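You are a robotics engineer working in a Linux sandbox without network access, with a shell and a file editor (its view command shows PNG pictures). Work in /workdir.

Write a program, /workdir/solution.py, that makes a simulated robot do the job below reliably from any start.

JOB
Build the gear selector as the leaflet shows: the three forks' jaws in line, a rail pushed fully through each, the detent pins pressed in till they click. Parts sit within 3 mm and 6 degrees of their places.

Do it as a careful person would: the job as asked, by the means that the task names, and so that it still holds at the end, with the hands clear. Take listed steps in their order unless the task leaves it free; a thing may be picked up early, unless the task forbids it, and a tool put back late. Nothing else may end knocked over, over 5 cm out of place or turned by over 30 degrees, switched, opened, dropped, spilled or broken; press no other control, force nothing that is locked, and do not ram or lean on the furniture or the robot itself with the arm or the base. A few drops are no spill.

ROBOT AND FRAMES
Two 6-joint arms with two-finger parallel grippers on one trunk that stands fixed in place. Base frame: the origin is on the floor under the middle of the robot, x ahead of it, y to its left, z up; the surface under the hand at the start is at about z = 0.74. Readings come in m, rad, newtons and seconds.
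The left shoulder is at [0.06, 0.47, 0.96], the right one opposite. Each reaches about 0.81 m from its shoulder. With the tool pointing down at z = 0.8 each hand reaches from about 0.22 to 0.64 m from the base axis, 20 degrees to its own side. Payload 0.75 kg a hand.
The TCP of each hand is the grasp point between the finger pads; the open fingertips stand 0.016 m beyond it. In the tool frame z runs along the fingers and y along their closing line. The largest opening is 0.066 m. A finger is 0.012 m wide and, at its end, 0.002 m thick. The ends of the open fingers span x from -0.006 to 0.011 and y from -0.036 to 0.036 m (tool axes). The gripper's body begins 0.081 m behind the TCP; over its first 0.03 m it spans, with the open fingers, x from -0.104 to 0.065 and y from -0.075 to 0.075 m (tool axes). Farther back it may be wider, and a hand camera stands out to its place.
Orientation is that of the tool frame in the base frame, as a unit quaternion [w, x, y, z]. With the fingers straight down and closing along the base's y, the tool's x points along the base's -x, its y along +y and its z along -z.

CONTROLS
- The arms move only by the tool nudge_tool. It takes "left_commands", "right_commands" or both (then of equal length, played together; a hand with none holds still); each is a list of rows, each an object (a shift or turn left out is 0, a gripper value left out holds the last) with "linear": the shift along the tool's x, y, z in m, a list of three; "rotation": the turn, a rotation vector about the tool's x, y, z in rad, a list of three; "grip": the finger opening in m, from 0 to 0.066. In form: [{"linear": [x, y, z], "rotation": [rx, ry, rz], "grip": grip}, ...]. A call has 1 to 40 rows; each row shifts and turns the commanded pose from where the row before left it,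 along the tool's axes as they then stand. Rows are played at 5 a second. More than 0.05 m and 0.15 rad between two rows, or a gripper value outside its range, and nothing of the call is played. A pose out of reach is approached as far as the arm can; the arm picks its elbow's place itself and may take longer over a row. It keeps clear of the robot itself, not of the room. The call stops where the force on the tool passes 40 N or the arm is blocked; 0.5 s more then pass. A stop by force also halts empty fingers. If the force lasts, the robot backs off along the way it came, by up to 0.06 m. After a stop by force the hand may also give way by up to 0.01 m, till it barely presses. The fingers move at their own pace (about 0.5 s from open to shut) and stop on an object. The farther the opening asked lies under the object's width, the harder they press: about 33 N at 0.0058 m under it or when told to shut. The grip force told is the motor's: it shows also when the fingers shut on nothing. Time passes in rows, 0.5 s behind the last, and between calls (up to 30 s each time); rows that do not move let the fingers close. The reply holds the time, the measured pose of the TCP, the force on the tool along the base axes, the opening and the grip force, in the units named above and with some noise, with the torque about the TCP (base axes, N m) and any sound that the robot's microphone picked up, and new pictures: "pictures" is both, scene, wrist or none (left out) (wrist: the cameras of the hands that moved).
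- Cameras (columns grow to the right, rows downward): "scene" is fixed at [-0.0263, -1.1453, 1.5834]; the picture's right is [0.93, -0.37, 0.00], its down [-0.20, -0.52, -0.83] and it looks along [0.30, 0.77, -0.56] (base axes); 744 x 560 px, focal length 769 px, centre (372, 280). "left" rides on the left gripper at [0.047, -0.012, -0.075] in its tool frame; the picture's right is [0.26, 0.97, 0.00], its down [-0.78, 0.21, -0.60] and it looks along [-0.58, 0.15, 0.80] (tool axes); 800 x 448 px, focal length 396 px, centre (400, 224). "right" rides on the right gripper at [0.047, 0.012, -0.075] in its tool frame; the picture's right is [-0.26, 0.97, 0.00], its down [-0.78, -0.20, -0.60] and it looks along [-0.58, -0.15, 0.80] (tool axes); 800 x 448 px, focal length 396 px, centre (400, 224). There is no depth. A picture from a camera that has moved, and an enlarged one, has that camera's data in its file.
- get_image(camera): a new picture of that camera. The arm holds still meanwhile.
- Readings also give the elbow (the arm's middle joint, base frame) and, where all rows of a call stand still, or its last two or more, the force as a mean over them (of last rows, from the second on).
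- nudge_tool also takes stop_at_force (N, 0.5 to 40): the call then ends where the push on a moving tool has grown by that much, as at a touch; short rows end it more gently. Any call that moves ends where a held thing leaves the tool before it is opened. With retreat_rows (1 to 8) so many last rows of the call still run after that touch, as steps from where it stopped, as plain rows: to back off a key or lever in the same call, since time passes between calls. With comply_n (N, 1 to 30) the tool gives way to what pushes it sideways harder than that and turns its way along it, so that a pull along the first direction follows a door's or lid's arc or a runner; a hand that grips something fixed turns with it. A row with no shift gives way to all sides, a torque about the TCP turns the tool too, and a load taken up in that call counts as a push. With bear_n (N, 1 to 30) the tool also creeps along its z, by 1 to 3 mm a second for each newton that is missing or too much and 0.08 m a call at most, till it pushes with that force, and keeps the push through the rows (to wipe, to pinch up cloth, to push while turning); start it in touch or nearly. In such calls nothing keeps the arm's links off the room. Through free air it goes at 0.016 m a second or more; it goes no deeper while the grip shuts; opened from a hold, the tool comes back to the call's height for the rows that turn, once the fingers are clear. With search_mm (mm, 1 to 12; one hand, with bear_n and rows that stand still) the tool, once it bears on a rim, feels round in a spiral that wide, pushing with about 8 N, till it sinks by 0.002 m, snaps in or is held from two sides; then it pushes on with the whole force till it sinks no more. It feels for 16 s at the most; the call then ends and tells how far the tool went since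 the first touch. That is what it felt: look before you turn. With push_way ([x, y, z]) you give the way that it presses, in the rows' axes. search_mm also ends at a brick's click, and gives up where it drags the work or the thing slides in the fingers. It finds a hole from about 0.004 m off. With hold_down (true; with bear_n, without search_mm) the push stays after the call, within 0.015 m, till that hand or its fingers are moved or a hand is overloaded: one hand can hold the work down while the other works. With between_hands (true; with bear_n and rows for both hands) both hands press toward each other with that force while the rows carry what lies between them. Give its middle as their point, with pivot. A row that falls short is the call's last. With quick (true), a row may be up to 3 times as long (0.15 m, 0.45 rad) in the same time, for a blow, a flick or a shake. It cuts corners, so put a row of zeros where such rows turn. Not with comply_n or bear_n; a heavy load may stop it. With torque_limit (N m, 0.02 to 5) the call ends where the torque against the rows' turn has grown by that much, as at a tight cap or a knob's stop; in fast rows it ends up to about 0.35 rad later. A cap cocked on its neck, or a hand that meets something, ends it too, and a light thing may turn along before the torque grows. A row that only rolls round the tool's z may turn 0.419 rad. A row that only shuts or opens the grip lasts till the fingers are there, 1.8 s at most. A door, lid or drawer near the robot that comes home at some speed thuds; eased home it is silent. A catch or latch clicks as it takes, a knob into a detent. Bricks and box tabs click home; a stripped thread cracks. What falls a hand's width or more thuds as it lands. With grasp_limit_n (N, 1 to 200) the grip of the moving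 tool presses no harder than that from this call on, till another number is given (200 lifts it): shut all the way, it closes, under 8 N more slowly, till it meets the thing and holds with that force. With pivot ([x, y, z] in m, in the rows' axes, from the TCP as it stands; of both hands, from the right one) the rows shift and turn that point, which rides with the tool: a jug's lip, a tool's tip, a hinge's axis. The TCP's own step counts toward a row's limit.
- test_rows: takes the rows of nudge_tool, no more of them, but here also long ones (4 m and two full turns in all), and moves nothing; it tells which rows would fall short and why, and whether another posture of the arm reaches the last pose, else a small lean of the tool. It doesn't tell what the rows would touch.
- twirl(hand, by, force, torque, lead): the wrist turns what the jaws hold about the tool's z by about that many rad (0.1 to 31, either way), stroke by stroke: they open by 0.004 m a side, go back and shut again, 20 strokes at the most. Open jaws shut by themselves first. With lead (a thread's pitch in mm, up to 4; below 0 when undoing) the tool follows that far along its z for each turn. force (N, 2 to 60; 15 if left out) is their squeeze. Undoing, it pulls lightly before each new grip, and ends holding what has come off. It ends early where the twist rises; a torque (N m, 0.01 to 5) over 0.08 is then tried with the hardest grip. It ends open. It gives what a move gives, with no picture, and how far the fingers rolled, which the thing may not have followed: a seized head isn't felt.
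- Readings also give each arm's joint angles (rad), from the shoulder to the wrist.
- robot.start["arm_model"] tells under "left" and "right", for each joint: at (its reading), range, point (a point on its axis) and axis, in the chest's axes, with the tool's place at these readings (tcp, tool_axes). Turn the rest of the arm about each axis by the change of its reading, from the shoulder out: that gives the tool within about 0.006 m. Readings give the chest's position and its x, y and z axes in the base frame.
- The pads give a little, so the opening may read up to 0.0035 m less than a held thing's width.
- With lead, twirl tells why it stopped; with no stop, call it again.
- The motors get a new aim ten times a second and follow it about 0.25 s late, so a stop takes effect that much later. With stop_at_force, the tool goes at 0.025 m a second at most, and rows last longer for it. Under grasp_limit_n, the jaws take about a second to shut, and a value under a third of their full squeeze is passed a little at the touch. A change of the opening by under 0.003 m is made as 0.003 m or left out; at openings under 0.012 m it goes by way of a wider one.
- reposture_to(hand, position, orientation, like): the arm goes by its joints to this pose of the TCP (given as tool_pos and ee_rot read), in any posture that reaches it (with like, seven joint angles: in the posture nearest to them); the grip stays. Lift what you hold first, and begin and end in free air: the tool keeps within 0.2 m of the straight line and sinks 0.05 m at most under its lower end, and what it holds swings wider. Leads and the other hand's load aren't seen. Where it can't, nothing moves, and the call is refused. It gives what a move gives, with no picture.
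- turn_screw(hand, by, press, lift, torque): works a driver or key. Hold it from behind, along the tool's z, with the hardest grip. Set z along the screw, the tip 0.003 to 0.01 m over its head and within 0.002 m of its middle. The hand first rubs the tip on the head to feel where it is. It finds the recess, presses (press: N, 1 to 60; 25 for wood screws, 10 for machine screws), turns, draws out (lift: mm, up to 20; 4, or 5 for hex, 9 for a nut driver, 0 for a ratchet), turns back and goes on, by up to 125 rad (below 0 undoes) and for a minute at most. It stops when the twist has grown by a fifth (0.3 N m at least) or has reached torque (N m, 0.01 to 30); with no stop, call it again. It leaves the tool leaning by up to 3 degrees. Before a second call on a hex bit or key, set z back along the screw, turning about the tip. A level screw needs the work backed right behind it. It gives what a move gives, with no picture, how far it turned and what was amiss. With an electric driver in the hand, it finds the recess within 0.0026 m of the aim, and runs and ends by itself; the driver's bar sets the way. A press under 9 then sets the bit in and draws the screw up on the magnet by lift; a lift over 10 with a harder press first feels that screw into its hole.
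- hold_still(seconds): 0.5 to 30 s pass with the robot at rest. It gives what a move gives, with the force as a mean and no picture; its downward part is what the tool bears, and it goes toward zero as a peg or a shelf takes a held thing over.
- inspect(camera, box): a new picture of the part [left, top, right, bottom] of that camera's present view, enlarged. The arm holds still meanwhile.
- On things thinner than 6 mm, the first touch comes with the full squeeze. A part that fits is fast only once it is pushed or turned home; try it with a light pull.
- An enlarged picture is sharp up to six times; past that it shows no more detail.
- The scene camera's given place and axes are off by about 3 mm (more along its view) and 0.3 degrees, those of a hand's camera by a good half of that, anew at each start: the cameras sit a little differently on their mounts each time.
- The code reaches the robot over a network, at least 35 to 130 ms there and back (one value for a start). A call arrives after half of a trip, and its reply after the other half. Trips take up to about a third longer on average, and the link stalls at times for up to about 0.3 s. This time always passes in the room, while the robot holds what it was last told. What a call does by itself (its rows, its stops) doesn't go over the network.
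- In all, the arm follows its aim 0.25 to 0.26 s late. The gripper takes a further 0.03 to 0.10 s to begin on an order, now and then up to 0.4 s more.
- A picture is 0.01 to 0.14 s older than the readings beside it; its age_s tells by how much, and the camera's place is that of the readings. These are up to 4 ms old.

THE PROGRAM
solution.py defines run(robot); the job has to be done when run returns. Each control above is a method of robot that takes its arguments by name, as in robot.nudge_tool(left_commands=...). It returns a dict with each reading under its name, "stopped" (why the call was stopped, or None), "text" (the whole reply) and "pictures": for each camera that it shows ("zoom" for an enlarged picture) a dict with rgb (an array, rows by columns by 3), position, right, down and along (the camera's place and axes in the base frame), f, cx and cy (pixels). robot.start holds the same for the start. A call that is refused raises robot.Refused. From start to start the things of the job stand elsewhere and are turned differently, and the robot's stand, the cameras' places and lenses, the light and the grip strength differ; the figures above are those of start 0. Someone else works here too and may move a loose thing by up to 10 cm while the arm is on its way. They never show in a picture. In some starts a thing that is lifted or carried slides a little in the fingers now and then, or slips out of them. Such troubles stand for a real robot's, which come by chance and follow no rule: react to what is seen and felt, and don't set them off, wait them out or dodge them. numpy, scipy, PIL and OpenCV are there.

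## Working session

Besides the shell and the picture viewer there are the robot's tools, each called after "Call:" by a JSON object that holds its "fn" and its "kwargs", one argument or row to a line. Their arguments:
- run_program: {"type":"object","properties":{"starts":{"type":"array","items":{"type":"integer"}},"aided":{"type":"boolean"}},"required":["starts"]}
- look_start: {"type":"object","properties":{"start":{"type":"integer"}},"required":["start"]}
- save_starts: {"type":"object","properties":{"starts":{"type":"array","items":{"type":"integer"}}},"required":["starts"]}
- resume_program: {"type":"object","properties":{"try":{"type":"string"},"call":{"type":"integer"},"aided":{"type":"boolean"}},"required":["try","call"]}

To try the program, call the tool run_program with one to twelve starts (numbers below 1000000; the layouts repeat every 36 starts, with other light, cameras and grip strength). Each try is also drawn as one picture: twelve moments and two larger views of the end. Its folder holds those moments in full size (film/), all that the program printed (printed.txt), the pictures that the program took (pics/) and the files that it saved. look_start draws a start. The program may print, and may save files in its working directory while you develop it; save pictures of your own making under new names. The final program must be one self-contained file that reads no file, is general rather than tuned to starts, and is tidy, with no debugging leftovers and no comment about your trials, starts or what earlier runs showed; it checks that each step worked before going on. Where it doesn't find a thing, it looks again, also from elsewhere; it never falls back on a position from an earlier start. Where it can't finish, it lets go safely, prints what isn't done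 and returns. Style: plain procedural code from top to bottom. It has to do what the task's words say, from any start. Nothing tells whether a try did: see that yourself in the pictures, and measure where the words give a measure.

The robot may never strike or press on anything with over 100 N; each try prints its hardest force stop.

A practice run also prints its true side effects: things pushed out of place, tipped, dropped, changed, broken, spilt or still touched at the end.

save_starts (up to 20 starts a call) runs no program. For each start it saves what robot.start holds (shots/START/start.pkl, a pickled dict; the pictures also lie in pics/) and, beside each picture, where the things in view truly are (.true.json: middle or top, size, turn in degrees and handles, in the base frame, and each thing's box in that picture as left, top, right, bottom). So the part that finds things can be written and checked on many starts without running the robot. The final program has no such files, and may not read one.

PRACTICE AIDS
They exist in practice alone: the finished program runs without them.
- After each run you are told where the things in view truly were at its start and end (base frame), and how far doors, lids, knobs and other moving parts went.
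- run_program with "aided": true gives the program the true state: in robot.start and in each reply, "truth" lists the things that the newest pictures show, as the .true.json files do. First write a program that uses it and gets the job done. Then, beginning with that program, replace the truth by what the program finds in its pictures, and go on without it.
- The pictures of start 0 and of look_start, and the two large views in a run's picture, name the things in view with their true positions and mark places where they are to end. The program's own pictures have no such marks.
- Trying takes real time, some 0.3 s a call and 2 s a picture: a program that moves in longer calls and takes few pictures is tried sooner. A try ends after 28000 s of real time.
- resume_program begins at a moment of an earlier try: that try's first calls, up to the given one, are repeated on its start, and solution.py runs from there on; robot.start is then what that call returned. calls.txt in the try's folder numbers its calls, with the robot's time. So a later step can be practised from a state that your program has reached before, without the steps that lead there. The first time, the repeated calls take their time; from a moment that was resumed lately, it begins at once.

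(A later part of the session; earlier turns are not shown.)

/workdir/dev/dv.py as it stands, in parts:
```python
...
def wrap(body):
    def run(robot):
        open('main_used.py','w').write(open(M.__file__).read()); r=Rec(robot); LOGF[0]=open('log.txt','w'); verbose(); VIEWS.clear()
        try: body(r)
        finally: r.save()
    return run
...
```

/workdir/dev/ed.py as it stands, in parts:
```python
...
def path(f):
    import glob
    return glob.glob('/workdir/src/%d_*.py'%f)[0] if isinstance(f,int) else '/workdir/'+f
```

```bash
cd /workdir; cat dev/dv.py; cat dev/build.sh
```

```text
import sys,pickle,json,glob,time,os
sys.path.insert(0,'/workdir/dev')
import numpy as np, cv2
import main as M
from main import *
from vis import mont
np.set_printoptions(linewidth=200,suppress=True,precision=2)
def start_of(n): return pickle.load(open(f'/workdir/shots/{n%36}/start.pkl','rb'))
def truth_of(n):
    out={}
    for f in glob.glob(f'/workdir/shots/{n%36}/pics/*.true.json'):
        for t in json.load(open(f))['things']: out[(t['name'],)+tuple(t['centre'])]=t
    return list(out.values())
def origin_of(n):
    c=min((t['centre'] for t in truth_of(n) if t['name']=='cranked fork'),key=lambda c:c[0])
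    return np.array([c[0]*1e3-85,c[1]*1e3-235.5,740])
def draw(view,items,sc=1,occl=True):
    im=cv2.resize(view.rgb,None,fx=sc,fy=sc,interpolation=cv2.INTER_CUBIC)
    for model,T in items:
        sh=shown_edges(model,T,view,view.arms if occl else None)
        for p,w in zip(sh.pixels,sh.weight): cv2.circle(im,tuple(int(a) for a in np.round((p*sc-.5)*8)),8,(255,0,0) if w==1 else (0,80,255),-1,cv2.LINE_AA,3)
    return im
def drawboxes(im,view,boxes,col=(255,255,0),sc=1):
    for b in boxes:
        C=np.array([b[3]+(np.array(s)*b[4])@b[:3] for s in product((-1,1),repeat=3)]); u,z=project(view,C)
        for i in range(8):
            for k in(1,2,4):
                if i&k==0 and z[i]>5 and z[i|k]>5: cv2.line(im,tuple(int(a) for a in u[i]*sc),tuple(int(a) for a in u[i|k]*sc),col,1,cv2.LINE_AA)
    return im
class Rec:
    def __init__(s,robot):
        s._r=robot; s.start=robot.start; s.Refused=robot.Refused; s.calls=[]; s._n=0; s._f=open('rec2.pkl','wb')
        pickle.dump(dict(s.start,pictures={c:dict(p,rgb=cv2.imencode('.png',p['rgb'])[1]) for c,p in (s.start.get('pictures') or {}).items()}),s._f)
    def _put(s,name,k,r):
        if isinstance(r,dict):
            pics={}
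            for c,p in (r.get('pictures') or {}).items(): pics[c]=dict(p,rgb=s._n); s._n+=1
            r=dict(r,pictures=pics)
        pickle.dump((len(s.calls),name,k,r),s._f); s._f.flush(); s.calls.append(None)
    def __getattr__(s,name):
        def f(**k):
            try: r=getattr(s._r,name)(**k)
            except s.Refused as e: s._put(name,k,e.args); raise
            s._put(name,k,r); return r
        return f
    def save(s): s._f.close()
def load_rec(run):
    d=rundir(run)
    if os.path.exists(d+'/rec.pkl'): return pickle.load(open(d+'/rec.pkl','rb'))
    f=open(d+'/rec2.pkl','rb'); start=pickle.load(f); calls=[]
    files=sorted((p for p in glob.glob(d+'/pics/*.png') if not os.path.basename(p).startswith('000_')),key=lambda p:int(os.path.basename(p).split('_')[0]))
    while True:
        try: i,n,k,r=pickle.load(f)
        except EOFError: break
        calls+=[('',{},None)]*(i-len(calls))+[(n,k,r)]
    pics=[p for _,_,r in calls if isinstance(r,dict) for p in r['pictures'].values()]
    for p,name in zip(pics,files[len(files)-len(pics):]): p['rgb']=name
    return dict(start=start,calls=calls,extra=None)
class End(BaseException): pass
def unpk(r): return dict(r,pictures={c:dict(p,rgb=cv2.imread(p['rgb'])[...,::-1].copy() if isinstance(p['rgb'],str) else cv2.imdecode(p['rgb'],1)) for c,p in r['pictures'].items()})
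def rundir(run): return sorted(glob.glob(f'/workdir/runs/{run}*'))[-1]
class Replay:
    class Refused(Exception): pass
    def __init__(s,run=None,stop=None,start=None):
        if start is not None: s.start=start; return
        d=load_rec(run); s.start=unpk(d['start']); s.calls=d['calls']; s.i=0; s.stop=stop or len(s.calls); s.extra=d['extra']; s.n=int(rundir(run).split('start')[-1])
    def __getattr__(s,name):
        def f(**k):
            if s.i>=s.stop or s.calls[s.i][0]!=name: raise End(s.i,name)
            r=s.calls[s.i][2]; s.i+=1
            if not isinstance(r,dict): raise s.Refused(*r)
            return unpk(r)
        return f
def ncall(): return len(getattr(S.robot,'calls',[])) if 'i' not in vars(S.robot) else S.robot.i
D6=np.array([1,1,1,57.3,57.3,57.3])
def verbose():
    if hasattr(M,'_v'): return
    M._v=1
    def patch(name,after=None,before=None):
        f=getattr(M,name)
        def g(*a,**k):
            fr=sys._getframe(1); pre=before(fr,*a,**k) if before else None
            try: r=f(*a,**k)
            except Trouble as e:
                if not hasattr(e,'told'): e.told=1; LOG('TROUBLE in',name,ncall(),e)
                raise
            if after: after(fr,pre,r,*a,**k)
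            return r
        setattr(M,name,g)
    def loc(fr,T0,v,*a,**k):
        d=to_twist(inv(T0)@v.T); LOG('  view call',ncall()-1,v.camera,'q %.2f n %d'%(v.quality,v.count),'corr %.1fmm %.2fdeg'%(norm(d[:3]),norm(d[3:])/DEG))
    patch('localise',loc,lambda fr,v,**k: predict_camera(v)[0])
    def st(fr,pre,r,hand,*a,**k):
        L=fr.f_locals
        if fr.f_code.co_name=='creep': logstep(hand,L['end'],L['way'],L['key'],L['behind'],LAST[0])
        else: LOG('    stir',ncall()-1,(carry(tool_pose(hand),L['key'])-L['start']).round(1),np.round(LAST[0][hand+'_ft_force']))
    patch('steer',st)
    patch('lean_on',lambda fr,pre,r,h,key,f: LOG('    lean',ncall()-1,carry(tool_pose(h),key).round(1),'F',S.arm[h].force.round(),'lag',((S.arm[h].reading-S.arm[h].aim)*1e3).round(),'q',(S.arm[h].reading*1e3).round()))
    def nt(fr,pre,r,*a):
        LAST[0]=r
        if sound(r): LOG('  SOUND',ncall()-1,sound(r))
    patch('note',nt)
    def snap(fr,*a):
        if isinstance(S.robot,Rec): pickle.dump({k:v for k,v in vars(S).items() if k!='robot'},open('snap%d.pkl'%ncall(),'wb'))
    patch('work_on',None,snap); patch('take_up_play',lambda fr,pre,r,*a: ncall()>pre and LOG('    play taken up'),lambda *a: ncall())
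    def fp(fr,pre,r,kind,T,views,belief,but=None,*a,**k):
        who=fr.f_code.co_name
        if who=='<genexpr>': who=fr.f_back.f_code.co_name
        if who in('refit','measure_held'):
            d=to_twist(inv(but.T)@r.T) if who=='refit' else to_twist(inv(tool_pose(fr.f_locals['hand']))@r.T@but.grasp)
            LOG(' ',who,ncall(),kind,'q %.2f n %d doubt %.2f'%(r.quality,r.count,doubt_about(but,r.information+belief)[0]),(d*D6).round(1),' '.join('%s%.2f'%(v.camera[0],f/max(s,1)) for v,f,s in zip(views,r.found,r.sought)))
        if who=='check_bench' and r.quality<0.75*but.plain: LOG('  bench',kind,'q %.2f n %d was %.2f'%(r.quality,r.count,but.plain))
    patch('fit_part',fp)
    patch('survey',lambda *a,**k: inventory(),lambda *a,**k: LOG('SURVEY',ncall()))
    patch('make_move',None,lambda fr,m: LOG('MOVE',ncall(),describe(m),'cpu %d'%time.process_time()))
    for n in('push_rail','press_pin','draw_rail'): patch(n,None,lambda fr,*a,n=n: LOG(n.upper(),ncall()))
    def ex(fr,pre,r,part):
        near=min((p for p in PLACES if p.kind==part.kind),key=lambda p: norm(p.T[:3,3]-part.T[:3,3]))
        LOG(' examined',ncall(),part.kind,middle_of(part).round(1),part.T[:3,2].round(3),'short',shortfall(part,near),(part.T[:3,3]-near.T[:3,3]).round(1) if shortfall(part,near) is not None else '')
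    patch('examine',ex)
    patch('set_grip',lambda fr,pre,r,hand,o: LOG(' grip',ncall()-1,hand,o,'->',round(r,1)))
    patch('creep',lambda fr,pre,r,*a,**k: LOG(' crept',ncall()-1,fr.f_code.co_name,'left %.1f'%r))
    patch('feel_in',lambda fr,pre,r,h,w: LOG(' felt',ncall()-1,LAST[0]['stopped'],[l for l in LAST[0]['text'].split('\n') if 'since the' in l],S.arm[h].force.round()))
    for n in('work_on','lay_down','tidy_up','take_hold','set_down','check_bench'): patch(n)
def gated(robot):
    import fcntl,ctypes
    f=open('/workdir/tmp/gate%d'%(os.getpid()%5),'w'); fcntl.flock(f,fcntl.LOCK_EX)
    M.begin(robot); assert M.see_housing(); M.survey(M.get_bearings()); f.close()
    import gc; gc.collect(); ctypes.CDLL('libc.so.6').malloc_trim(0)
    M.assemble(); M.finish()
VIEWS=[]; LAST=[None]
LOGF=[None]
def LOG(*a):
    if LOGF[0] is None: print(*a)
    else: print(*a,file=LOGF[0],flush=True)
def wrap(body):
    def run(robot):
        open('main_used.py','w').write(open(M.__file__).read()); r=Rec(robot); LOGF[0]=open('log.txt','w'); verbose(); VIEWS.clear()
        try: body(r)
        finally: r.save()
    return run
def resumed(run,call,then=None):
    def body(robot):
        S.__dict__.update(pickle.load(open(rundir(run)+'/snap%d.pkl'%call,'rb'))); S.robot=robot; robot.start=unpk(load_rec(run)['start']); robot.calls+=[('',{},None)]*call
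        for p in S.parts: p.relayed=getattr(p,'relayed',False); p.handy=getattr(p,'handy',False)
        S.clicked=False; S.doubted=getattr(S,'doubted',[]); S.started=True; S.squeeze=0
        (then or M.assemble)()
    return wrap(body)
def replay(body,run,stop=None,quiet=False):
    r=Replay(run,stop); VIEWS.clear()
    verbose()
    if quiet: LOGF[0]=open(os.devnull,'w')
    try: body(r)
    except End as e: print('replay ended',e.args)
    LOGF[0]=None
    return r
def truth_parts(things,origin):
    out=[]
    for t in things:
        c=np.array(t['centre'])*1e3-origin; yaw=t['yaw']*DEG; d=np.array([np.cos(yaw),np.sin(yaw),0]); n=t['name']
        if n=='cranked fork': out.append(Record(kind=n,T=pose(c)@turn(2,yaw+np.pi/2)@shift(-30.5,0,-55)))
        elif n=='straight fork':
            T=pose(c)@turn(2,yaw+np.pi/2)@shift(z=-55)
            out.append(Record(kind=n,T=T,tilt=t['tilt']))
        elif n=='shift rail':
            if c[2]<8.4: d[2]=0.0145
            out.append(Record(kind='rail',T=along_z(c,-d,np.cross(Z,d))@shift(z=-112.5)))
        elif n=='detent pin': out.append(Record(kind='pin',T=along_z(c,d,np.cross(Z,d))@shift(z=-14)))
    for p in out: p.done=p.clicked=p.exact=p.relayed=p.handy=False; p.plain=0; p.quality=1
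    return out
def ortho(v,T,x0,x1,z0,z1,y=0,sc=6,step=5,gamma=0.8):
    a,b=np.meshgrid(np.arange(x0,x1,1/sc),np.arange(z1,z0,-1/sc)); u,_=project(v,carry(T,np.dstack([a,0*a+y,b])))
    im=cv2.remap(np.uint8(255*(v.rgb/255)**gamma),(u[...,0]-.5).astype('f'),(u[...,1]-.5).astype('f'),cv2.INTER_CUBIC)
    for x in range(x0,x1,step):
        for z in range(z1,z0,-step): cv2.circle(im,((x-x0)*sc,(z1-z)*sc),2 if x%10==0 and z%10==0 else 1,(255,0,0),-1)
    for x in range(x0,x1,10): cv2.putText(im,str(x),((x-x0)*sc,12),0,.45,(255,255,0))
    for z in range(z1,z0,-10): cv2.putText(im,str(z),(0,(z1-z)*sc),0,.45,(255,255,0))
    return im
def load_det(n):
    d=pickle.load(open(f'/workdir/tmp/det{n}.pkl','rb'))
    S.base,S.errors,S.white,S.arm,S.mount=d['base'],d['errors'],d['white'],d['arm'],d['mount']; S.parts=[]; S.leaflet=None
    return d['views'],d['first']
def compare(n,parts=None):
    tp=truth_parts(truth_of(n),origin_of(n)); parts=S.parts if parts is None else parts; out=[]
    mid=lambda p: carry(p.T,MODELS[p.kind].middle)
    used=set()
    for t in tp:
        c=[(norm(mid(p)-mid(t)),k) for k,p in enumerate(parts) if p.kind==t.kind]
        if not c or min(c)[0]>40: out.append('%s MISSING@%s'%(t.kind[:3],mid(t).round())); continue
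        d,k=min(c); p=parts[k]; used.add(k)
        ax=2 if MODELS[p.kind].round else 0
        a=np.degrees(np.arccos(np.clip(p.T[:3,ax]@t.T[:3,ax],-1,1)))
        if p.kind=='straight fork': a=min(a,180-a)
        out.append('%s %.1f/%.0f q%.2f'%(t.kind[:3],d,a,p.quality))
    for k,p in enumerate(parts):
        if k not in used: out.append('EXTRA %s@%s q%.2f'%(p.kind[:3],mid(p).round(),p.quality))
    return ' | '.join(out)
LEAF=pickle.load(open('/workdir/dev/leaf.pkl','rb'))
def true_leaflet(n): return pose(-origin_of(n))@LEAF[n%36]
def views_of(run,stop=None,log=False,hook=None):
    """re-localise every picture of a run, whatever the moves were"""
    d=load_rec(run); begin(Replay(start=unpk(d['start']))); out=[]
    for i,(name,k,r) in enumerate(d['calls'][:stop]):
        if not isinstance(r,dict): continue
        if 'left_opening' in r: note(r)
        if r.get('pictures'):
            r=unpk(r)
            for c,p in r['pictures'].items():
                cam=k['camera'] if c=='zoom' else c
                if S.base is None: v=find_housing(p)
                else:
                    v=make_view(cam,p); T0=v.T; v=M.localise(v); dd=to_twist(inv(T0)@v.T)
                    if log: print(len(out),'call',i,cam,'q %.2f n %d corr %.1fmm %.2fdeg'%(v.quality,v.count,norm(dd[:3]),norm(dd[3:])/DEG))
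                v.call=i; out.append(v)
                if hook: hook(v,len(out)-1)
    return out
def fake_state(n):
    """a world with the true parts of layout n, arms parked"""
    begin(Replay(start=start_of(n))); S.base=S.first_base=pose(-origin_of(n)); S.fixes=[]
    S.parts=truth_parts(truth_of(n),origin_of(n))
    S.leaflet=true_leaflet(n)
    for h in HANDS: S.arm[h].reading=S.arm[h].parked=parkings(h)[0]
def describe(m):
    t=m.take.T@m.take.grasp.T; l=m.leave.T@m.leave.grasp.T
    return '%s %s%s c%.1f(%.1f+%.1f) w%d tilt %d/%d z%d'%(m.part.kind[:3],m.take.hand[0],'' if m.station.home else ' DRAG' if m.dragged else ' RELAY',m.cost,m.take.cost,getattr(m.leave,'cost',0),m.take.grasp.width,np.degrees(np.arccos(-t[2,2])),np.degrees(np.arccos(min(1,-l[2,2]))),carry(m.take.grasp.T,np.array([3,0,10]))[2])

def logstep(hand,end,way,key,asked,reply):
    d=carry(tool_pose(hand),key)-carry(end,key); left=-d@way; r=to_twist(tool_pose(hand)@inv(end))[3:]*1e3
    LOG('    step %d behind %.1f left %.1f side'%(ncall()-1,asked,left),(d+left*way).round(1),'rot',r.round(),'F',np.round(reply[hand+'_ft_force'],0),reply['stopped'] or '')
def sound(reply):
    return ' '.join(l for l in reply['text'].split('\n') if 'sound' in l.lower() or 'heard' in l.lower() or 'thud' in l.lower())
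def inventory():
    for p in S.parts: LOG('part',p.kind,middle_of(p).round(1),p.T[:3,2].round(2),'%.2f'%p.quality)
def joint_log(run):
    """per nudge/reposture call: (call, hand, aim, reading before, reading after, rows, reply text)"""
    d=load_rec(run); out=[]; cmd={}; rd=read_joints
    last={h:rd(d['start'],h) for h in HANDS}
    for i,(name,k,r) in enumerate(d['calls']):
        if not isinstance(r,dict): continue
        if name=='reposture_to':
            w,x,y,z=k['orientation']; cmd[k['hand']]=pose(np.array(k['position'])*1e3,Rotation.from_quat([x,y,z,w]).as_matrix())
        if name=='nudge_tool':
            for h in HANDS:
                if h+'_commands' in k and h in cmd:
                    for row in k[h+'_commands']:
                        cmd[h]=cmd[h]@from_twist(np.r_[np.array(row.get('linear',[0,0,0]))*1e3,row.get('rotation',[0,0,0])])
                    if r['stopped'] or 'bear_n' in k: del cmd[h]
                    else: out.append(Record(call=i,hand=h,aim=solve_joints(h,cmd[h]),before=last[h],after=rd(r,h),rows=len(k[h+'_commands']),opening=r[h+'_opening'],t=r['t'],force=np.array(r[h+'_ft_force'])))
        if 'left_opening' in r: last={h:rd(r,h) for h in HANDS}
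    return out
def at(run,call):
    """the state of a run at a snapshot, replaying on from there"""
    r=Replay(run); r.i=call; verbose(); S.__dict__.update(pickle.load(open(rundir(run)+'/snap%d.pkl'%call,'rb'))); S.robot=r
    S.doubted=getattr(S,'doubted',[]); S.squeeze=0; return r
def plan(place):
    for S.squeeze in (0,.8,1.6):
        m=M.next_move(place)
        if m: return m
#!/bin/bash
cat /workdir/src/*.py > /workdir/dev/main.py
```

```bash
cd /workdir; cat src/80_steps.py
```

```text
# -------------------------------------------------------------------------------------------- close looks

FAIR_FIT, LEAST_FIT = 0.3, 0.22


def offset(A, B):
    """How far apart two poses are, in mm and in degrees."""
    twist = to_twist(inv(A) @ B)
    return norm(twist[:3]), norm(twist[3:]) / DEG


def forget(part):
    S.parts = [p for p in S.parts if p is not part]
    S.doubted.append(middle_of(part))


def doubt_about(part, information):
    """The largest error at either end of a part that some information leaves, and its direction."""
    model, covariance = MODELS[part.kind], inv(information + believe(3, 3, 3, 4, 4, 4))
    slopes = [np.c_[np.eye(3), np.cross(point, np.eye(3))] for point in (model.key, 2 * model.middle - model.key)]
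    doubts, ways = max((np.linalg.eigh(J @ covariance @ J.T) for J in slopes), key=lambda pair: pair[0][-1])
    return np.sqrt(doubts[-1]), part.T[:3, :3] @ ways[:, -1]


def belief_about(grasp, *spreads):
    """The information about a part's pose when it is known so well about the axes of a grasp."""
    into_tool = adjoint(inv(grasp))
    return into_tool.T @ believe(*spreads) @ into_tool


def look_close(hand, part, shun, keep_off=(), front_half=False):
    """An empty hand's enlarged views of a part, from across the shunned line."""
    model = MODELS[part.kind]
    edges = model.edges[model.edges[:, 0, 2] > model.middle[2]] if front_half else model.edges
    points = carry(part.T, edges[np.linspace(0, len(edges) - 1, 14).astype(int), 0])
    distance = 170 + np.ptp(points, axis=0).max() / 2
    return close_views(hand, part) if look_at(hand, points, distance, shun=shun, keep_off=keep_off, but=part) else []


def other_starts(part, views):
    """Poses other than its supposed one from which a fit may find a part."""
    if part.done:
        place = min((place for place in PLACES if place.kind == part.kind), key=lambda place: abs(place.T[0, 3] - part.T[0, 3]))
        return [pose(-out * place.way) @ place.T for out in (0, 3, 6, (place.T - part.T)[:3, 3] @ place.way)]
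    other = best_guess(guesses_like(part), middle_of(part), views, part)
    return [] if other is None else [other.T]


def refit(part, views, newest, belief):
    """Fits a resting part anew; forgets it if the views, or so many of the newest, don't show it there."""
    starts = [part.T] + ([] if part.exact else other_starts(part, views))
    result = max((fit_part(part.kind, T, views, belief, part) for T in starts), key=lambda r: r.quality)
    found, sought = result.found[len(views) - newest:].sum(), result.sought[len(views) - newest:].sum()
    if (result.count > 12 and result.quality < LEAST_FIT) or (sought > 12 and found < LEAST_FIT * sought):
        forget(part)
        raise Trouble(f"the {part.kind} isn't where it was")
    part.T = result.T
    return result


def examine(part):
    """Finds exactly how a resting part lies, with the scene camera and as many looks by hand as that takes."""
    part.exact, part.plain = False, 0
    park_both()
    views, shun = close_views("scene", part), unit(middle_of(part) - S.scene.T[:3, 3])
    hand = nearer_hand(middle_of(part))
    for _ in range(3):
        fresh = look_close(hand, part, shun)
        if not fresh:
            park(hand)
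            hand = OTHER[hand]
            continue
        views += fresh
        doubt, shun = doubt_about(part, refit(part, views, len(fresh), believe(3, 3, 3, 4, 4, 4)).information)
        if doubt < 0.4:
            break
    part.exact = True


def measure_held(hand, hold):
    """Finds how the held part sits in the fingers, with as many views as that takes; tells whether it could."""
    part = S.arm[hand].held
    keep_off = [arm_boxes(hand, q) for q in posture_for(hand, backing(hold.T @ part.grasp))[::2]]
    belief = belief_about(part.grasp, 4, 0.8, 4, 1.5, 8, 1.5)
    views = close_views(hand, part) + close_views("scene", part)
    for looks in range(4):
        tool = tool_pose(hand)
        for view in views:
            view.T = tool @ inv(tool_pose(hand, view.readings[hand] + S.errors[JOINT_ERRORS[hand]])) @ view.T
            view.readings[hand] = S.arm[hand].reading
        result = fit_part(part.kind, part.T, views, belief, part)
        if looks and result.quality < GOOD_FIT:
            slid = [tool @ shift(3 + x, 0, 9 + z) @ turn(1, a * DEG) @ shift(-3, 0, -9) @ inv(part.grasp)
                    for x, z, a in product((-8, 0, 8), (-8, 0, 8), range(-40, 41, 4))]
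            best = sorted((rough_fit(part.kind, T, views) for T in slid), key=lambda entry: -entry[0])[:4]
            result = max([result] + [fit_part(part.kind, T, views, belief, part) for _, _, T in best], key=lambda r: r.quality)
        if result.quality > (FAIR_FIT if looks < 3 else LEAST_FIT):
            part.T, part.grasp = result.T, inv(result.T) @ tool
        doubt, shun = doubt_about(part, belief + result.information)
        if looks == 3 or (looks and result.quality > FAIR_FIT and doubt < 0.35):
            break
        views += look_close(OTHER[hand], part, shun, keep_off, front_half=looks > 0 and part.kind == "rail")
    return result.quality > LEAST_FIT


# ------------------------------------------------------------------------------------------------- steps

SEATED = {"cranked fork": 2.5, "straight fork": 2.5, "rail": 1.5, "pin": 2.0}
ENTRY = {"cranked fork": 8.0, "straight fork": 8.0, "rail": RAIL_LENGTH - KNOB_LENGTH, "pin": PIN_LENGTH - HEAD_LENGTH}
BORE_PLAY = 0.6  # a rail runs freely so much higher than it rests


def withdraw(hand):
    """Takes a hand out of a tight spot, the way it came in."""
    arm = S.arm[hand]
    if arm.way_out is not None:
        way_out, arm.way_out = arm.way_out, None
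        go_straight(hand, way_out, 6.0)


def take_hold(part, hold):
    """Brings the open fingers round a part, with a last look on the way, and shuts them on it."""
    hand, arm, grasp = hold.hand, S.arm[hold.hand], hold.grasp.T
    park(OTHER[hand])
    part.T, part.plain = hold.T, 0
    travel(hand, posture_for(hand, part.T @ grasp @ shift(z=-HOVER)), hold.opening)
    views = close_views(hand, part)
    refit(part, views, len(views), belief_about(grasp, 1.5, 1.5, 1.5, *[0.6 if part.kind == "rail" else 1.5] * 3))
    part.exact, end = False, part.T @ grasp
    distance, angle = offset(hold.T @ grasp, end)
    if distance > 6 or angle > 6:
        raise Trouble(f"the {part.kind} lies otherwise than planned")
    arm.way_out = end @ shift(z=-HOVER)
    go_straight(hand, end @ shift(z=-36))
    if creep(hand, end, end[:3, 2], 8 * Z, 4.0, 7.0) > 2.5:
        raise Trouble(f"something is in the way to the {part.kind}")
    if not -4.5 < set_grip(hand, 0) - hold.grasp.width < 1.5:
        set_grip(hand, hold.opening)
        raise Trouble(f"the fingers didn't close well on the {part.kind}")
    part.grasp, arm.held, arm.planned_grasp = grasp, part, hold.grasp


def check_hold(hand):
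    arm = S.arm[hand]
    if arm.held is not None and arm.opening < 2:
        part, arm.held = arm.held, None
        forget(part)
        raise Trouble(f"the {part.kind} has slipped out of the fingers")


def let_go(hand, opening):
    arm = S.arm[hand]
    relax(hand)
    set_grip(hand, opening)
    arm.held, arm.way_out = None, tool_pose(hand) @ shift(z=-HOVER)
    withdraw(hand)


def feed_in(hand, hold, station, start, aside=NOTHING):
    """Moves the held part along its station's way, from so far before its end, and up to the mouth of its
    place a little aside. Gives the distance left.
    """
    part, way = S.arm[hand].held, station.way
    short = hold.grasp.short if station.home else 0
    end, key = hold.T @ part.grasp, carry(inv(part.grasp), MODELS[part.kind].key)
    end = shift(z=BORE_PLAY * (station.home and part.kind == "rail")) @ end
    entry = ENTRY[part.kind] - short if station.home else 0
    for out in (start, start - 6):
        go_straight(hand, pose(-out * way) @ end)
    if start > entry + 9:
        creep(hand, pose(aside - (entry + 2.5) * way) @ end, way, key, 3.0 if station.home else 5.0, 9.0)
    if not station.home:
        left = creep(hand, end, way, key, 2.0, 5.0, 3.0, 0.8)
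    elif part.kind == "rail":
        inside = min(entry - 10, start)
        left = inside + creep(hand, pose(aside - inside * way) @ end, way, key, 2.5, 6.0, 0.0, 0.8)
        if left < inside + 3:
            in_wall = carry(inv(part.grasp), (short + KNOB_LENGTH + 15) * Z)
            left = creep(hand, pose(aside / 2) @ end, way, in_wall, 5.0, 9.0, *((0.0, 0.5) if short else (3.0, 0.8)))
    elif part.kind == "pin":
        if creep(hand, end, way, key, 2.0, 2.5, 0.0, 0.8) > 0.5:
            feel_in(hand, way)
        gap = shortfall(part, station) if measure_held(hand, hold) else None
        left = gap - short + 1 if gap is not None and part.T[:3, 2] @ way > np.cos(10 * DEG) else 6.0
    else:
        left = creep(hand, end, way, key, 2.0, 5.0, 3.0, 0.8)
        if left > SEATED[part.kind]:
            stir(hand, way, key)
            left = creep(hand, end, way, key, 2.0, 2.5, 3.0, 0.8)
    check_hold(hand)
    return left


def set_down(hold, station):
    """Carries the held part to a station, feeds it in and lets it go. A rail that keeps catching is aimed round about."""
    hand, arm = hold.hand, S.arm[hold.hand]
    part, start = arm.held, station.run - (hold.grasp.short if station.home else 0)
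    part.relayed = not station.home
    travel(hand, posture_for(hand, pose(-start * station.way) @ hold.T @ part.grasp))
    for aside in (NOTHING, NOTHING, -1.5 * Z, -1.5 * X, 1.5 * Z, 1.5 * X) if part.kind == "rail" else [NOTHING] * 4:
        check_hold(hand)
        if (station.home or part.kind != "pin") and not measure_held(hand, hold) and station.home:
            raise Trouble(f"can't see how the {part.kind} sits in the fingers")
        distance, angle = offset(hold.grasp.T, part.grasp)
        if distance > 3.5 or angle > 7:
            hold = best_hold(hand, grasp_now(part, hold.grasp), station, part, LEAVING)
            if hold is None:
                raise Trouble(f"the {part.kind} has slid too far in the fingers")
            return set_down(hold, station)
        arm.way_out = pose(-start * station.way) @ hold.T @ part.grasp
        if feed_in(hand, hold, station, start, aside) < (3.0 if station.home else 12):
            let_go(hand, hold.opening)
            part.done = station.home
            return examine(part)
        withdraw(hand)
    raise Trouble(f"the {part.kind} doesn't go in")


def lay_down(hand):
    """Lays the held part on a free spot of the bench, from a little higher if the fingers would touch first.
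    A part that is still inside a fixture is let go there.
    """
    part = S.arm[hand].held
    if box_distance(carry(part.T, MODELS[part.kind].edges[:, 0]), FIXTURES.boxes).min() < -2:
        part.exact = False
        return let_go(hand, S.arm[hand].planned_grasp.width + min(LEAVING))
    park(OTHER[hand])
    grasp, stations = grasp_now(part, S.arm[hand].planned_grasp), bench_stations(part)[:150]
    if not MODELS[part.kind].round:
        stations += bench_stations(part, lying=True)[:150]
    for height, station in product((0, 3, 7, 14), stations):
        station = resting(part.kind, shift(z=height) @ station.T)
        hold = best_hold(hand, grasp, station, part, LEAVING)
        if hold is not None:
            return set_down(hold, station)
    raise Trouble(f"no place to lay the {part.kind} down")


def grasp_now(part, planned):
    """The grasp that a held part has come to be held in."""
    slid = part.grasp[2, 3] - planned.T[2, 3]
    return Record(T=part.grasp, width=planned.width, cost=0, short=planned.short + slid * (part.kind == "rail" and planned.short > 0))


def drag(move):
    """Drags the held part over the bench and lets it go."""
    hand, part = move.take.hand, move.part
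    part.relayed = True
    try:
        creep(hand, pose(move.leave.T[:3, 3] - move.take.T[:3, 3] + 2 * Z) @ tool_pose(hand), move.leave.way, 16 * Z, 6.0, 12.0, 0.0, 0.5)
    finally:
        let_go(hand, move.take.opening)
    examine(part)


def make_move(move):
    hand = move.take.hand
    take_hold(move.part, move.take)
    if move.dragged:
        return drag(move)
    S.arm[hand].way_out = pose(-LIFT * move.take.way) @ tool_pose(hand)
    withdraw(hand)
    check_hold(hand)
    set_down(move.leave, move.station)


def take_knob(part, place):
    """Takes a rail that is in its bore by the knob, and gives the hold that it would have at home."""
    knob = [(hand, k) for hand in HANDS for k, grasp in enumerate(GRASPS["rail"]) if grasp.short == 0]
    hold = cheapest(holds_at(place, part, LEAVING, knob).values())
    if hold is None:
        raise Trouble("no way to take a rail by its knob")
    take_hold(part, Record(hand=hold.hand, grasp=hold.grasp, opening=hold.grasp.width + TAKING[0],
                           T=along_z(part.T[:3, 3], part.T[:3, 2], hold.T[:3, 1])))
    return hold


def draw_rail(part, place):
    """Pulls a rail out of its bore by the shaft or, if too little of that shows, half way by the knob."""
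    short = shortfall(part, place)
    station = Record(kind="rail", T=part.T, way=Y, run=place.run - short, home=False)
    shaft = [(hand, k) for hand in HANDS for k, grasp in enumerate(GRASPS["rail"]) if 60 < grasp.short < short + 3]
    hold = min(holds_at(station, part, TAKING, shaft).values(), key=lambda hold: hold.cost + hold.grasp.cost, default=None)
    if hold is None:
        hold, out = take_knob(part, place), 95.0
    else:
        take_hold(part, hold)
        out = place.run
    end = along_z(place.T[:3, 3] - out * Y + BORE_PLAY * Z, Y, part.T[:3, 1]) @ part.grasp
    creep(hold.hand, end, -Y, 16 * Z, 5.0, 9.0, 0.0, 0.8)
    S.arm[hold.hand].way_out = None
    for other in loose_parts() + [part]:
        other.exact = False


def push_rail(part, place):
    """Takes a rail that is partly in by its knob and pushes it on till the knob meets the wall."""
    hold = take_knob(part, place)
    hand = hold.hand
    try:
        for _ in range(4):
            if not measure_held(hand, hold) or feed_in(hand, hold, place, (place.T[:3, 3] - part.T[:3, 3]) @ Y) < SEATED["rail"]:
                break
            go_straight(hand, shift(y=-22) @ tool_pose(hand), 6.0)
    finally:
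        let_go(hand, hold.opening)
    examine(part)


def press_pin(part, place):
    """Presses a pin that stands in its hole with the shut fingertips till it clicks."""
    leans = [(0, 0)] + list(product((10 * DEG, 20 * DEG), np.arange(8) * 45 * DEG))
    tools = np.array([pose(place.T[:3, 3]) @ turn(2, bearing) @ turn(1, np.pi + lean) @ turn(2, roll) @ shift(-3, 0, -16)
                      for (lean, bearing), roll in product(leans, np.arange(12) * 30 * DEG)])
    paths = np.array([shift(z=rise) for rise in (0, 10, 25, 45)]) @ tools[:, None]
    options = sorted((cost + 20 * (1 + path[0, 2, 2]), hand, k) for hand in HANDS
                     for k, (cost, path) in enumerate(zip(strain(hand, paths, 0), paths)) if cost < np.inf)
    cost, hand, k = min(((cost + crowding(hand, paths[k], 0, obstacles(hand, part)), hand, k) for cost, hand, k in options[:60]),
                        default=(np.inf, None, None))
    if cost == np.inf:
        raise Trouble("no way to press a pin")
    arm, top = S.arm[hand], part.T[2, 3] - place.T[2, 3]
    park(OTHER[hand])
    travel(hand, posture_for(hand, paths[k, -1]), 0)
    picture_from(hand)
    arm.way_out = paths[k, -1]
    go_straight(hand, shift(z=top + 24) @ tools[k])
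    creep(hand, shift(z=top + 2.5) @ tools[k], -Z, 16 * Z, 3.0, 9.0)
    creep(hand, shift(z=top) @ tools[k], -Z, 16 * Z, 2.0, 3.0, 1.0, 0.8)
    touching, hard, S.clicked = arm.aim, 0, False
    for _ in range(24):
        lean_on(hand, 16 * Z, 36)
        hard += arm.force[2] > 33
        if S.clicked or hard == 4:
            break
    play(hand, rows_to(hand, (arm.aim + touching) / 2) + rows_to(hand, touching) + [{}])
    withdraw(hand)
    examine(part)
```

```bash
cd /workdir; cat src/90_run.py
```

```text
# --------------------------------------------------------------------------------------------------- job

def begin(robot):
    S.__dict__.clear()
    S.robot, S.base, S.errors, S.parts, S.leaflet, S.mount, S.white = robot, None, np.zeros(36), [], None, {}, {}
    S.arm, S.doubted = {hand: Record(held=None, way_out=None) for hand in HANDS}, []
    S.clicked, S.started, S.squeeze = False, False, 0.0
    note(robot.start)
    for hand in HANDS:
        S.mount[hand] = inv(links(hand, S.arm[hand].reading)[-1]) @ told_pose(robot.start["pictures"][hand])


def parkings(hand):
    """Folded postures, first those that hide least of the bench from the scene camera."""
    eye = 1000 * np.array(S.robot.start["pictures"]["scene"]["position"])
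    spots = np.array([(x, y, BENCH_HEIGHT) for x in range(260, 700, 50) for y in range(-400, 401, 50)], float)
    outward = np.sign(SHOULDER[hand][1])

    def hides(q):
        frames = links(hand, q)
        boxes = [carry_boxes(T, b) for T, b in zip(frames[1:3] + frames[4:], LINK_BOXES[1:] + (HAND_BOXES,))]
        return hidden(spots, eye, np.concatenate(boxes)).mean() + 0.02 * abs(q[0] - outward * 0.5)

    return sorted((np.array([outward * waist, -1.0, 2.35, 0, 1.2, 0]) for waist in (-1.2, -0.8, 0.1, 0.5, 0.9, 1.3)), key=hides)


def see_housing():
    """Folds the arms away, in other ways if need be, till the scene camera shows the housing; tells whether it does."""
    for postures in zip(*(parkings(hand) for hand in HANDS)):
        with suppress(S.robot.Refused):
            for hand, parked in zip(HANDS, postures):
                S.arm[hand].parked = parked
                reposture(hand, parked)
            S.scene = find_housing(S.robot.get_image(camera="scene")["pictures"]["scene"])
            if S.scene.placed:
                return True
    return False


def get_bearings():
    """Calibrates both arms on the housing, and gives the views taken for that."""
    S.leaflet = find_leaflet([S.scene])
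    views = [S.scene]
    for hand in HANDS:
        side = np.array([1, np.sign(SHOULDER[hand][1]), 1])
        for target, wish, distance in (((0, 30, 30), (-0.5, 0.5, 1), 400), ((0, 0, 30), (-0.9, 0.1, 1), 330), ((0, 40, 30), (0.1, 1, 1), 300),
                                       ((30, 200, 0), (-0.3, 0.1, 1), 330), ((0, 0, 30), (-0.1, 0, 1), 280), ((0, 0, 30), (-0.8, 0.9, 1), 280)):
            with suppress(Trouble):
                if look_at(hand, side * target, distance, 2 * unit(side * wish)):
                    views.append(picture_from(hand))
        park(hand)
    S.fixes = []
    for view in views:
        view.T = predict_camera(view)[0]
        localise(view, keep=True)
    calibrate()
    balance_white(views)
    return views


def look_around(spot):
    """A hand's views of the bench about a spot, from three sides."""
    hand, views = nearer_hand(spot), []
    points = spot * (1, 1, 0) + np.array([(x, y, 30) for x, y in product((-60, 0, 60), repeat=2)])
    park(OTHER[hand])
    for wish in (Z - 0.6 * X, Z + 0.7 * Y, Z - 0.7 * Y):
        if look_at(hand, points, 320, wish):
            views.append(picture_from(hand))
    return views


def look_further(views, spots, tried):
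    """More views: of a patch that no part explains yet, and of the stretch of bench that has been seen least."""
    fresh = [spot for spot in spots[:3] if len(tried) < 8 and all(norm(spot - target) > 50 for target in tried)]
    tried += fresh[:1]
    return (look_around(fresh[0]) if fresh else look_where_unseen(views, tried)) + look_where_unseen(views, tried)


def survey(views):
    """Looks over the bench, more and more closely, till all the parts are known exactly."""
    views, tried = views + scene_tiles(), []
    for _ in range(5):
        while S.doubted:
            views += look_around(S.doubted.pop())
        spots = detect_parts(views)
        while missing() and (more := look_further(views, spots, tried)):
            views += more
            spots = detect_parts(views)
        for part in [part for part in S.parts if not part.exact]:
            with suppress(Trouble):
                examine(part)
        if not S.doubted:
            break
    park_both()


def check_bench():
    """Examines anew any part that may have been stirred, or that the scene camera shows less plainly than before."""
    views = scene_tiles()
    for part in list(S.parts):
        result = fit_part(part.kind, part.T, views, believe(0.5, 0.5, 0.5, 0.5, 0.5, 0.5), part, (1.0, 0.8))
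        was, part.plain = part.plain, result.quality
        if not part.exact or (result.count > 15 and result.quality < 0.6 * was):
            examine(part)


def shortfall(part, place):
    """How far a part still has to go along its way into a place, or None if it isn't on that way."""
    if part.kind != place.kind:
        return None
    model = MODELS[part.kind]
    gap = place.T[:3, 3] - part.T[:3, 3]
    if model.round:
        mouth = carry(inv(part.T), carry(place.T, model.key) - ENTRY[part.kind] * place.way)
        entered = norm(mouth[:2]) < 4.5 and 0 < mouth[2] < model.key[2] - 2 and part.T[:3, 2] @ place.way > 0.93
    else:
        entered = norm(gap) < 2.5 and min(offset(T, place.T)[1] for T in like_poses(part.kind, part.T)) < 4
    return gap @ place.way if entered else None


def is_in_a_place(part):
    return any(shortfall(part, place) is not None for place in PLACES)


def open_places():
    """The places that aren't filled yet, in the leaflet's order, each with the part that is on its way in."""
    found = []
    for part in S.parts:
        part.done = is_in_a_place(part)
    for place in PLACES:
        part = next((part for part in S.parts if shortfall(part, place) is not None), None)
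        if part is None or shortfall(part, place) > SEATED[place.kind]:
            found.append((place, part))
    return found


PLACES = make_places()


def work_on(place, part):
    """Does the next thing that a place needs. A rail that lies across a fork's empty pocket has to come out first."""
    if part is not None:
        (push_rail if place.kind == "rail" else press_pin)(part, place)
        return
    for rail, bore in product(S.parts, PLACES) if "fork" in place.kind else ():
        if (rail.kind == "rail" and bore.T[0, 3] == place.T[0, 3] and shortfall(rail, bore) is not None
                and carry(rail.T, RAIL_LENGTH * Z)[1] > place.T[1, 3] - 20):
            return draw_rail(rail, bore)
    for S.squeeze in (0.0, 0.8, 1.6):  # how much of the fingers' safety margin is given up
        move = next_move(place)
        if move is not None:
            return make_move(move)
    for part in loose_parts(place.kind):
        forget(part)
    survey([])
    raise Trouble(f"no way to bring a {place.kind} to its place")


def tidy_up():
    """Gets both hands into the open, empty and parked. A held part is laid on the bench, unless it sticks in its place."""
    for hand, arm in S.arm.items():
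        check_hold(hand)
        part = arm.held
        if part is not None and not arm.synced and is_in_a_place(part):
            let_go(hand, arm.planned_grasp.width + min(LEAVING))
            examine(part)
        withdraw(hand)
    for hand, arm in S.arm.items():
        if arm.held is not None:
            lay_down(hand)
    park_both()


def assemble():
    """Works through the open places; gives up when many rounds in a row have filled none."""
    fewest, rounds, S.started = len(PLACES), 0, True
    while rounds < 16:
        rounds += 1
        try:
            tidy_up()
            if S.doubted:
                survey([])
            check_bench()
            to_do = open_places()
            if not to_do:
                return
            if len(to_do) < fewest:
                fewest, rounds = len(to_do), 0
            work_on(*to_do[0])
        except (Trouble, S.robot.Refused) as trouble:
            print("Trouble:", trouble)


def finish():
    """Leaves the hands empty and clear, and says what isn't done."""
    for _ in range(3):
        with suppress(Trouble, S.robot.Refused):
            tidy_up()
            break
    left = [place.name for place, _ in open_places()]
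    print("Not done: " + ", ".join(left) if left else "The gear selector is built.")


def run(robot):
    begin(robot)
    if not see_housing():
        print("Not done: the housing wasn't found, so no part is put in.")
        return
    try:
        survey(get_bearings())
    except (Trouble, robot.Refused) as trouble:
        print("Trouble:", trouble)
    assemble()
    finish()
```

```bash
cd /workdir; bash dev/build.sh; cat > solution.py <<'E'
import os; os.environ['OMP_NUM_THREADS']=os.environ['OPENBLAS_NUM_THREADS']='1'
import sys; sys.path.insert(0,'/workdir/dev'); import dv
run=dv.wrap(dv.gated)
E
df -h /workdir | tail -1
```

```text
/dev/vda        252G   31G   52G  38% /
```

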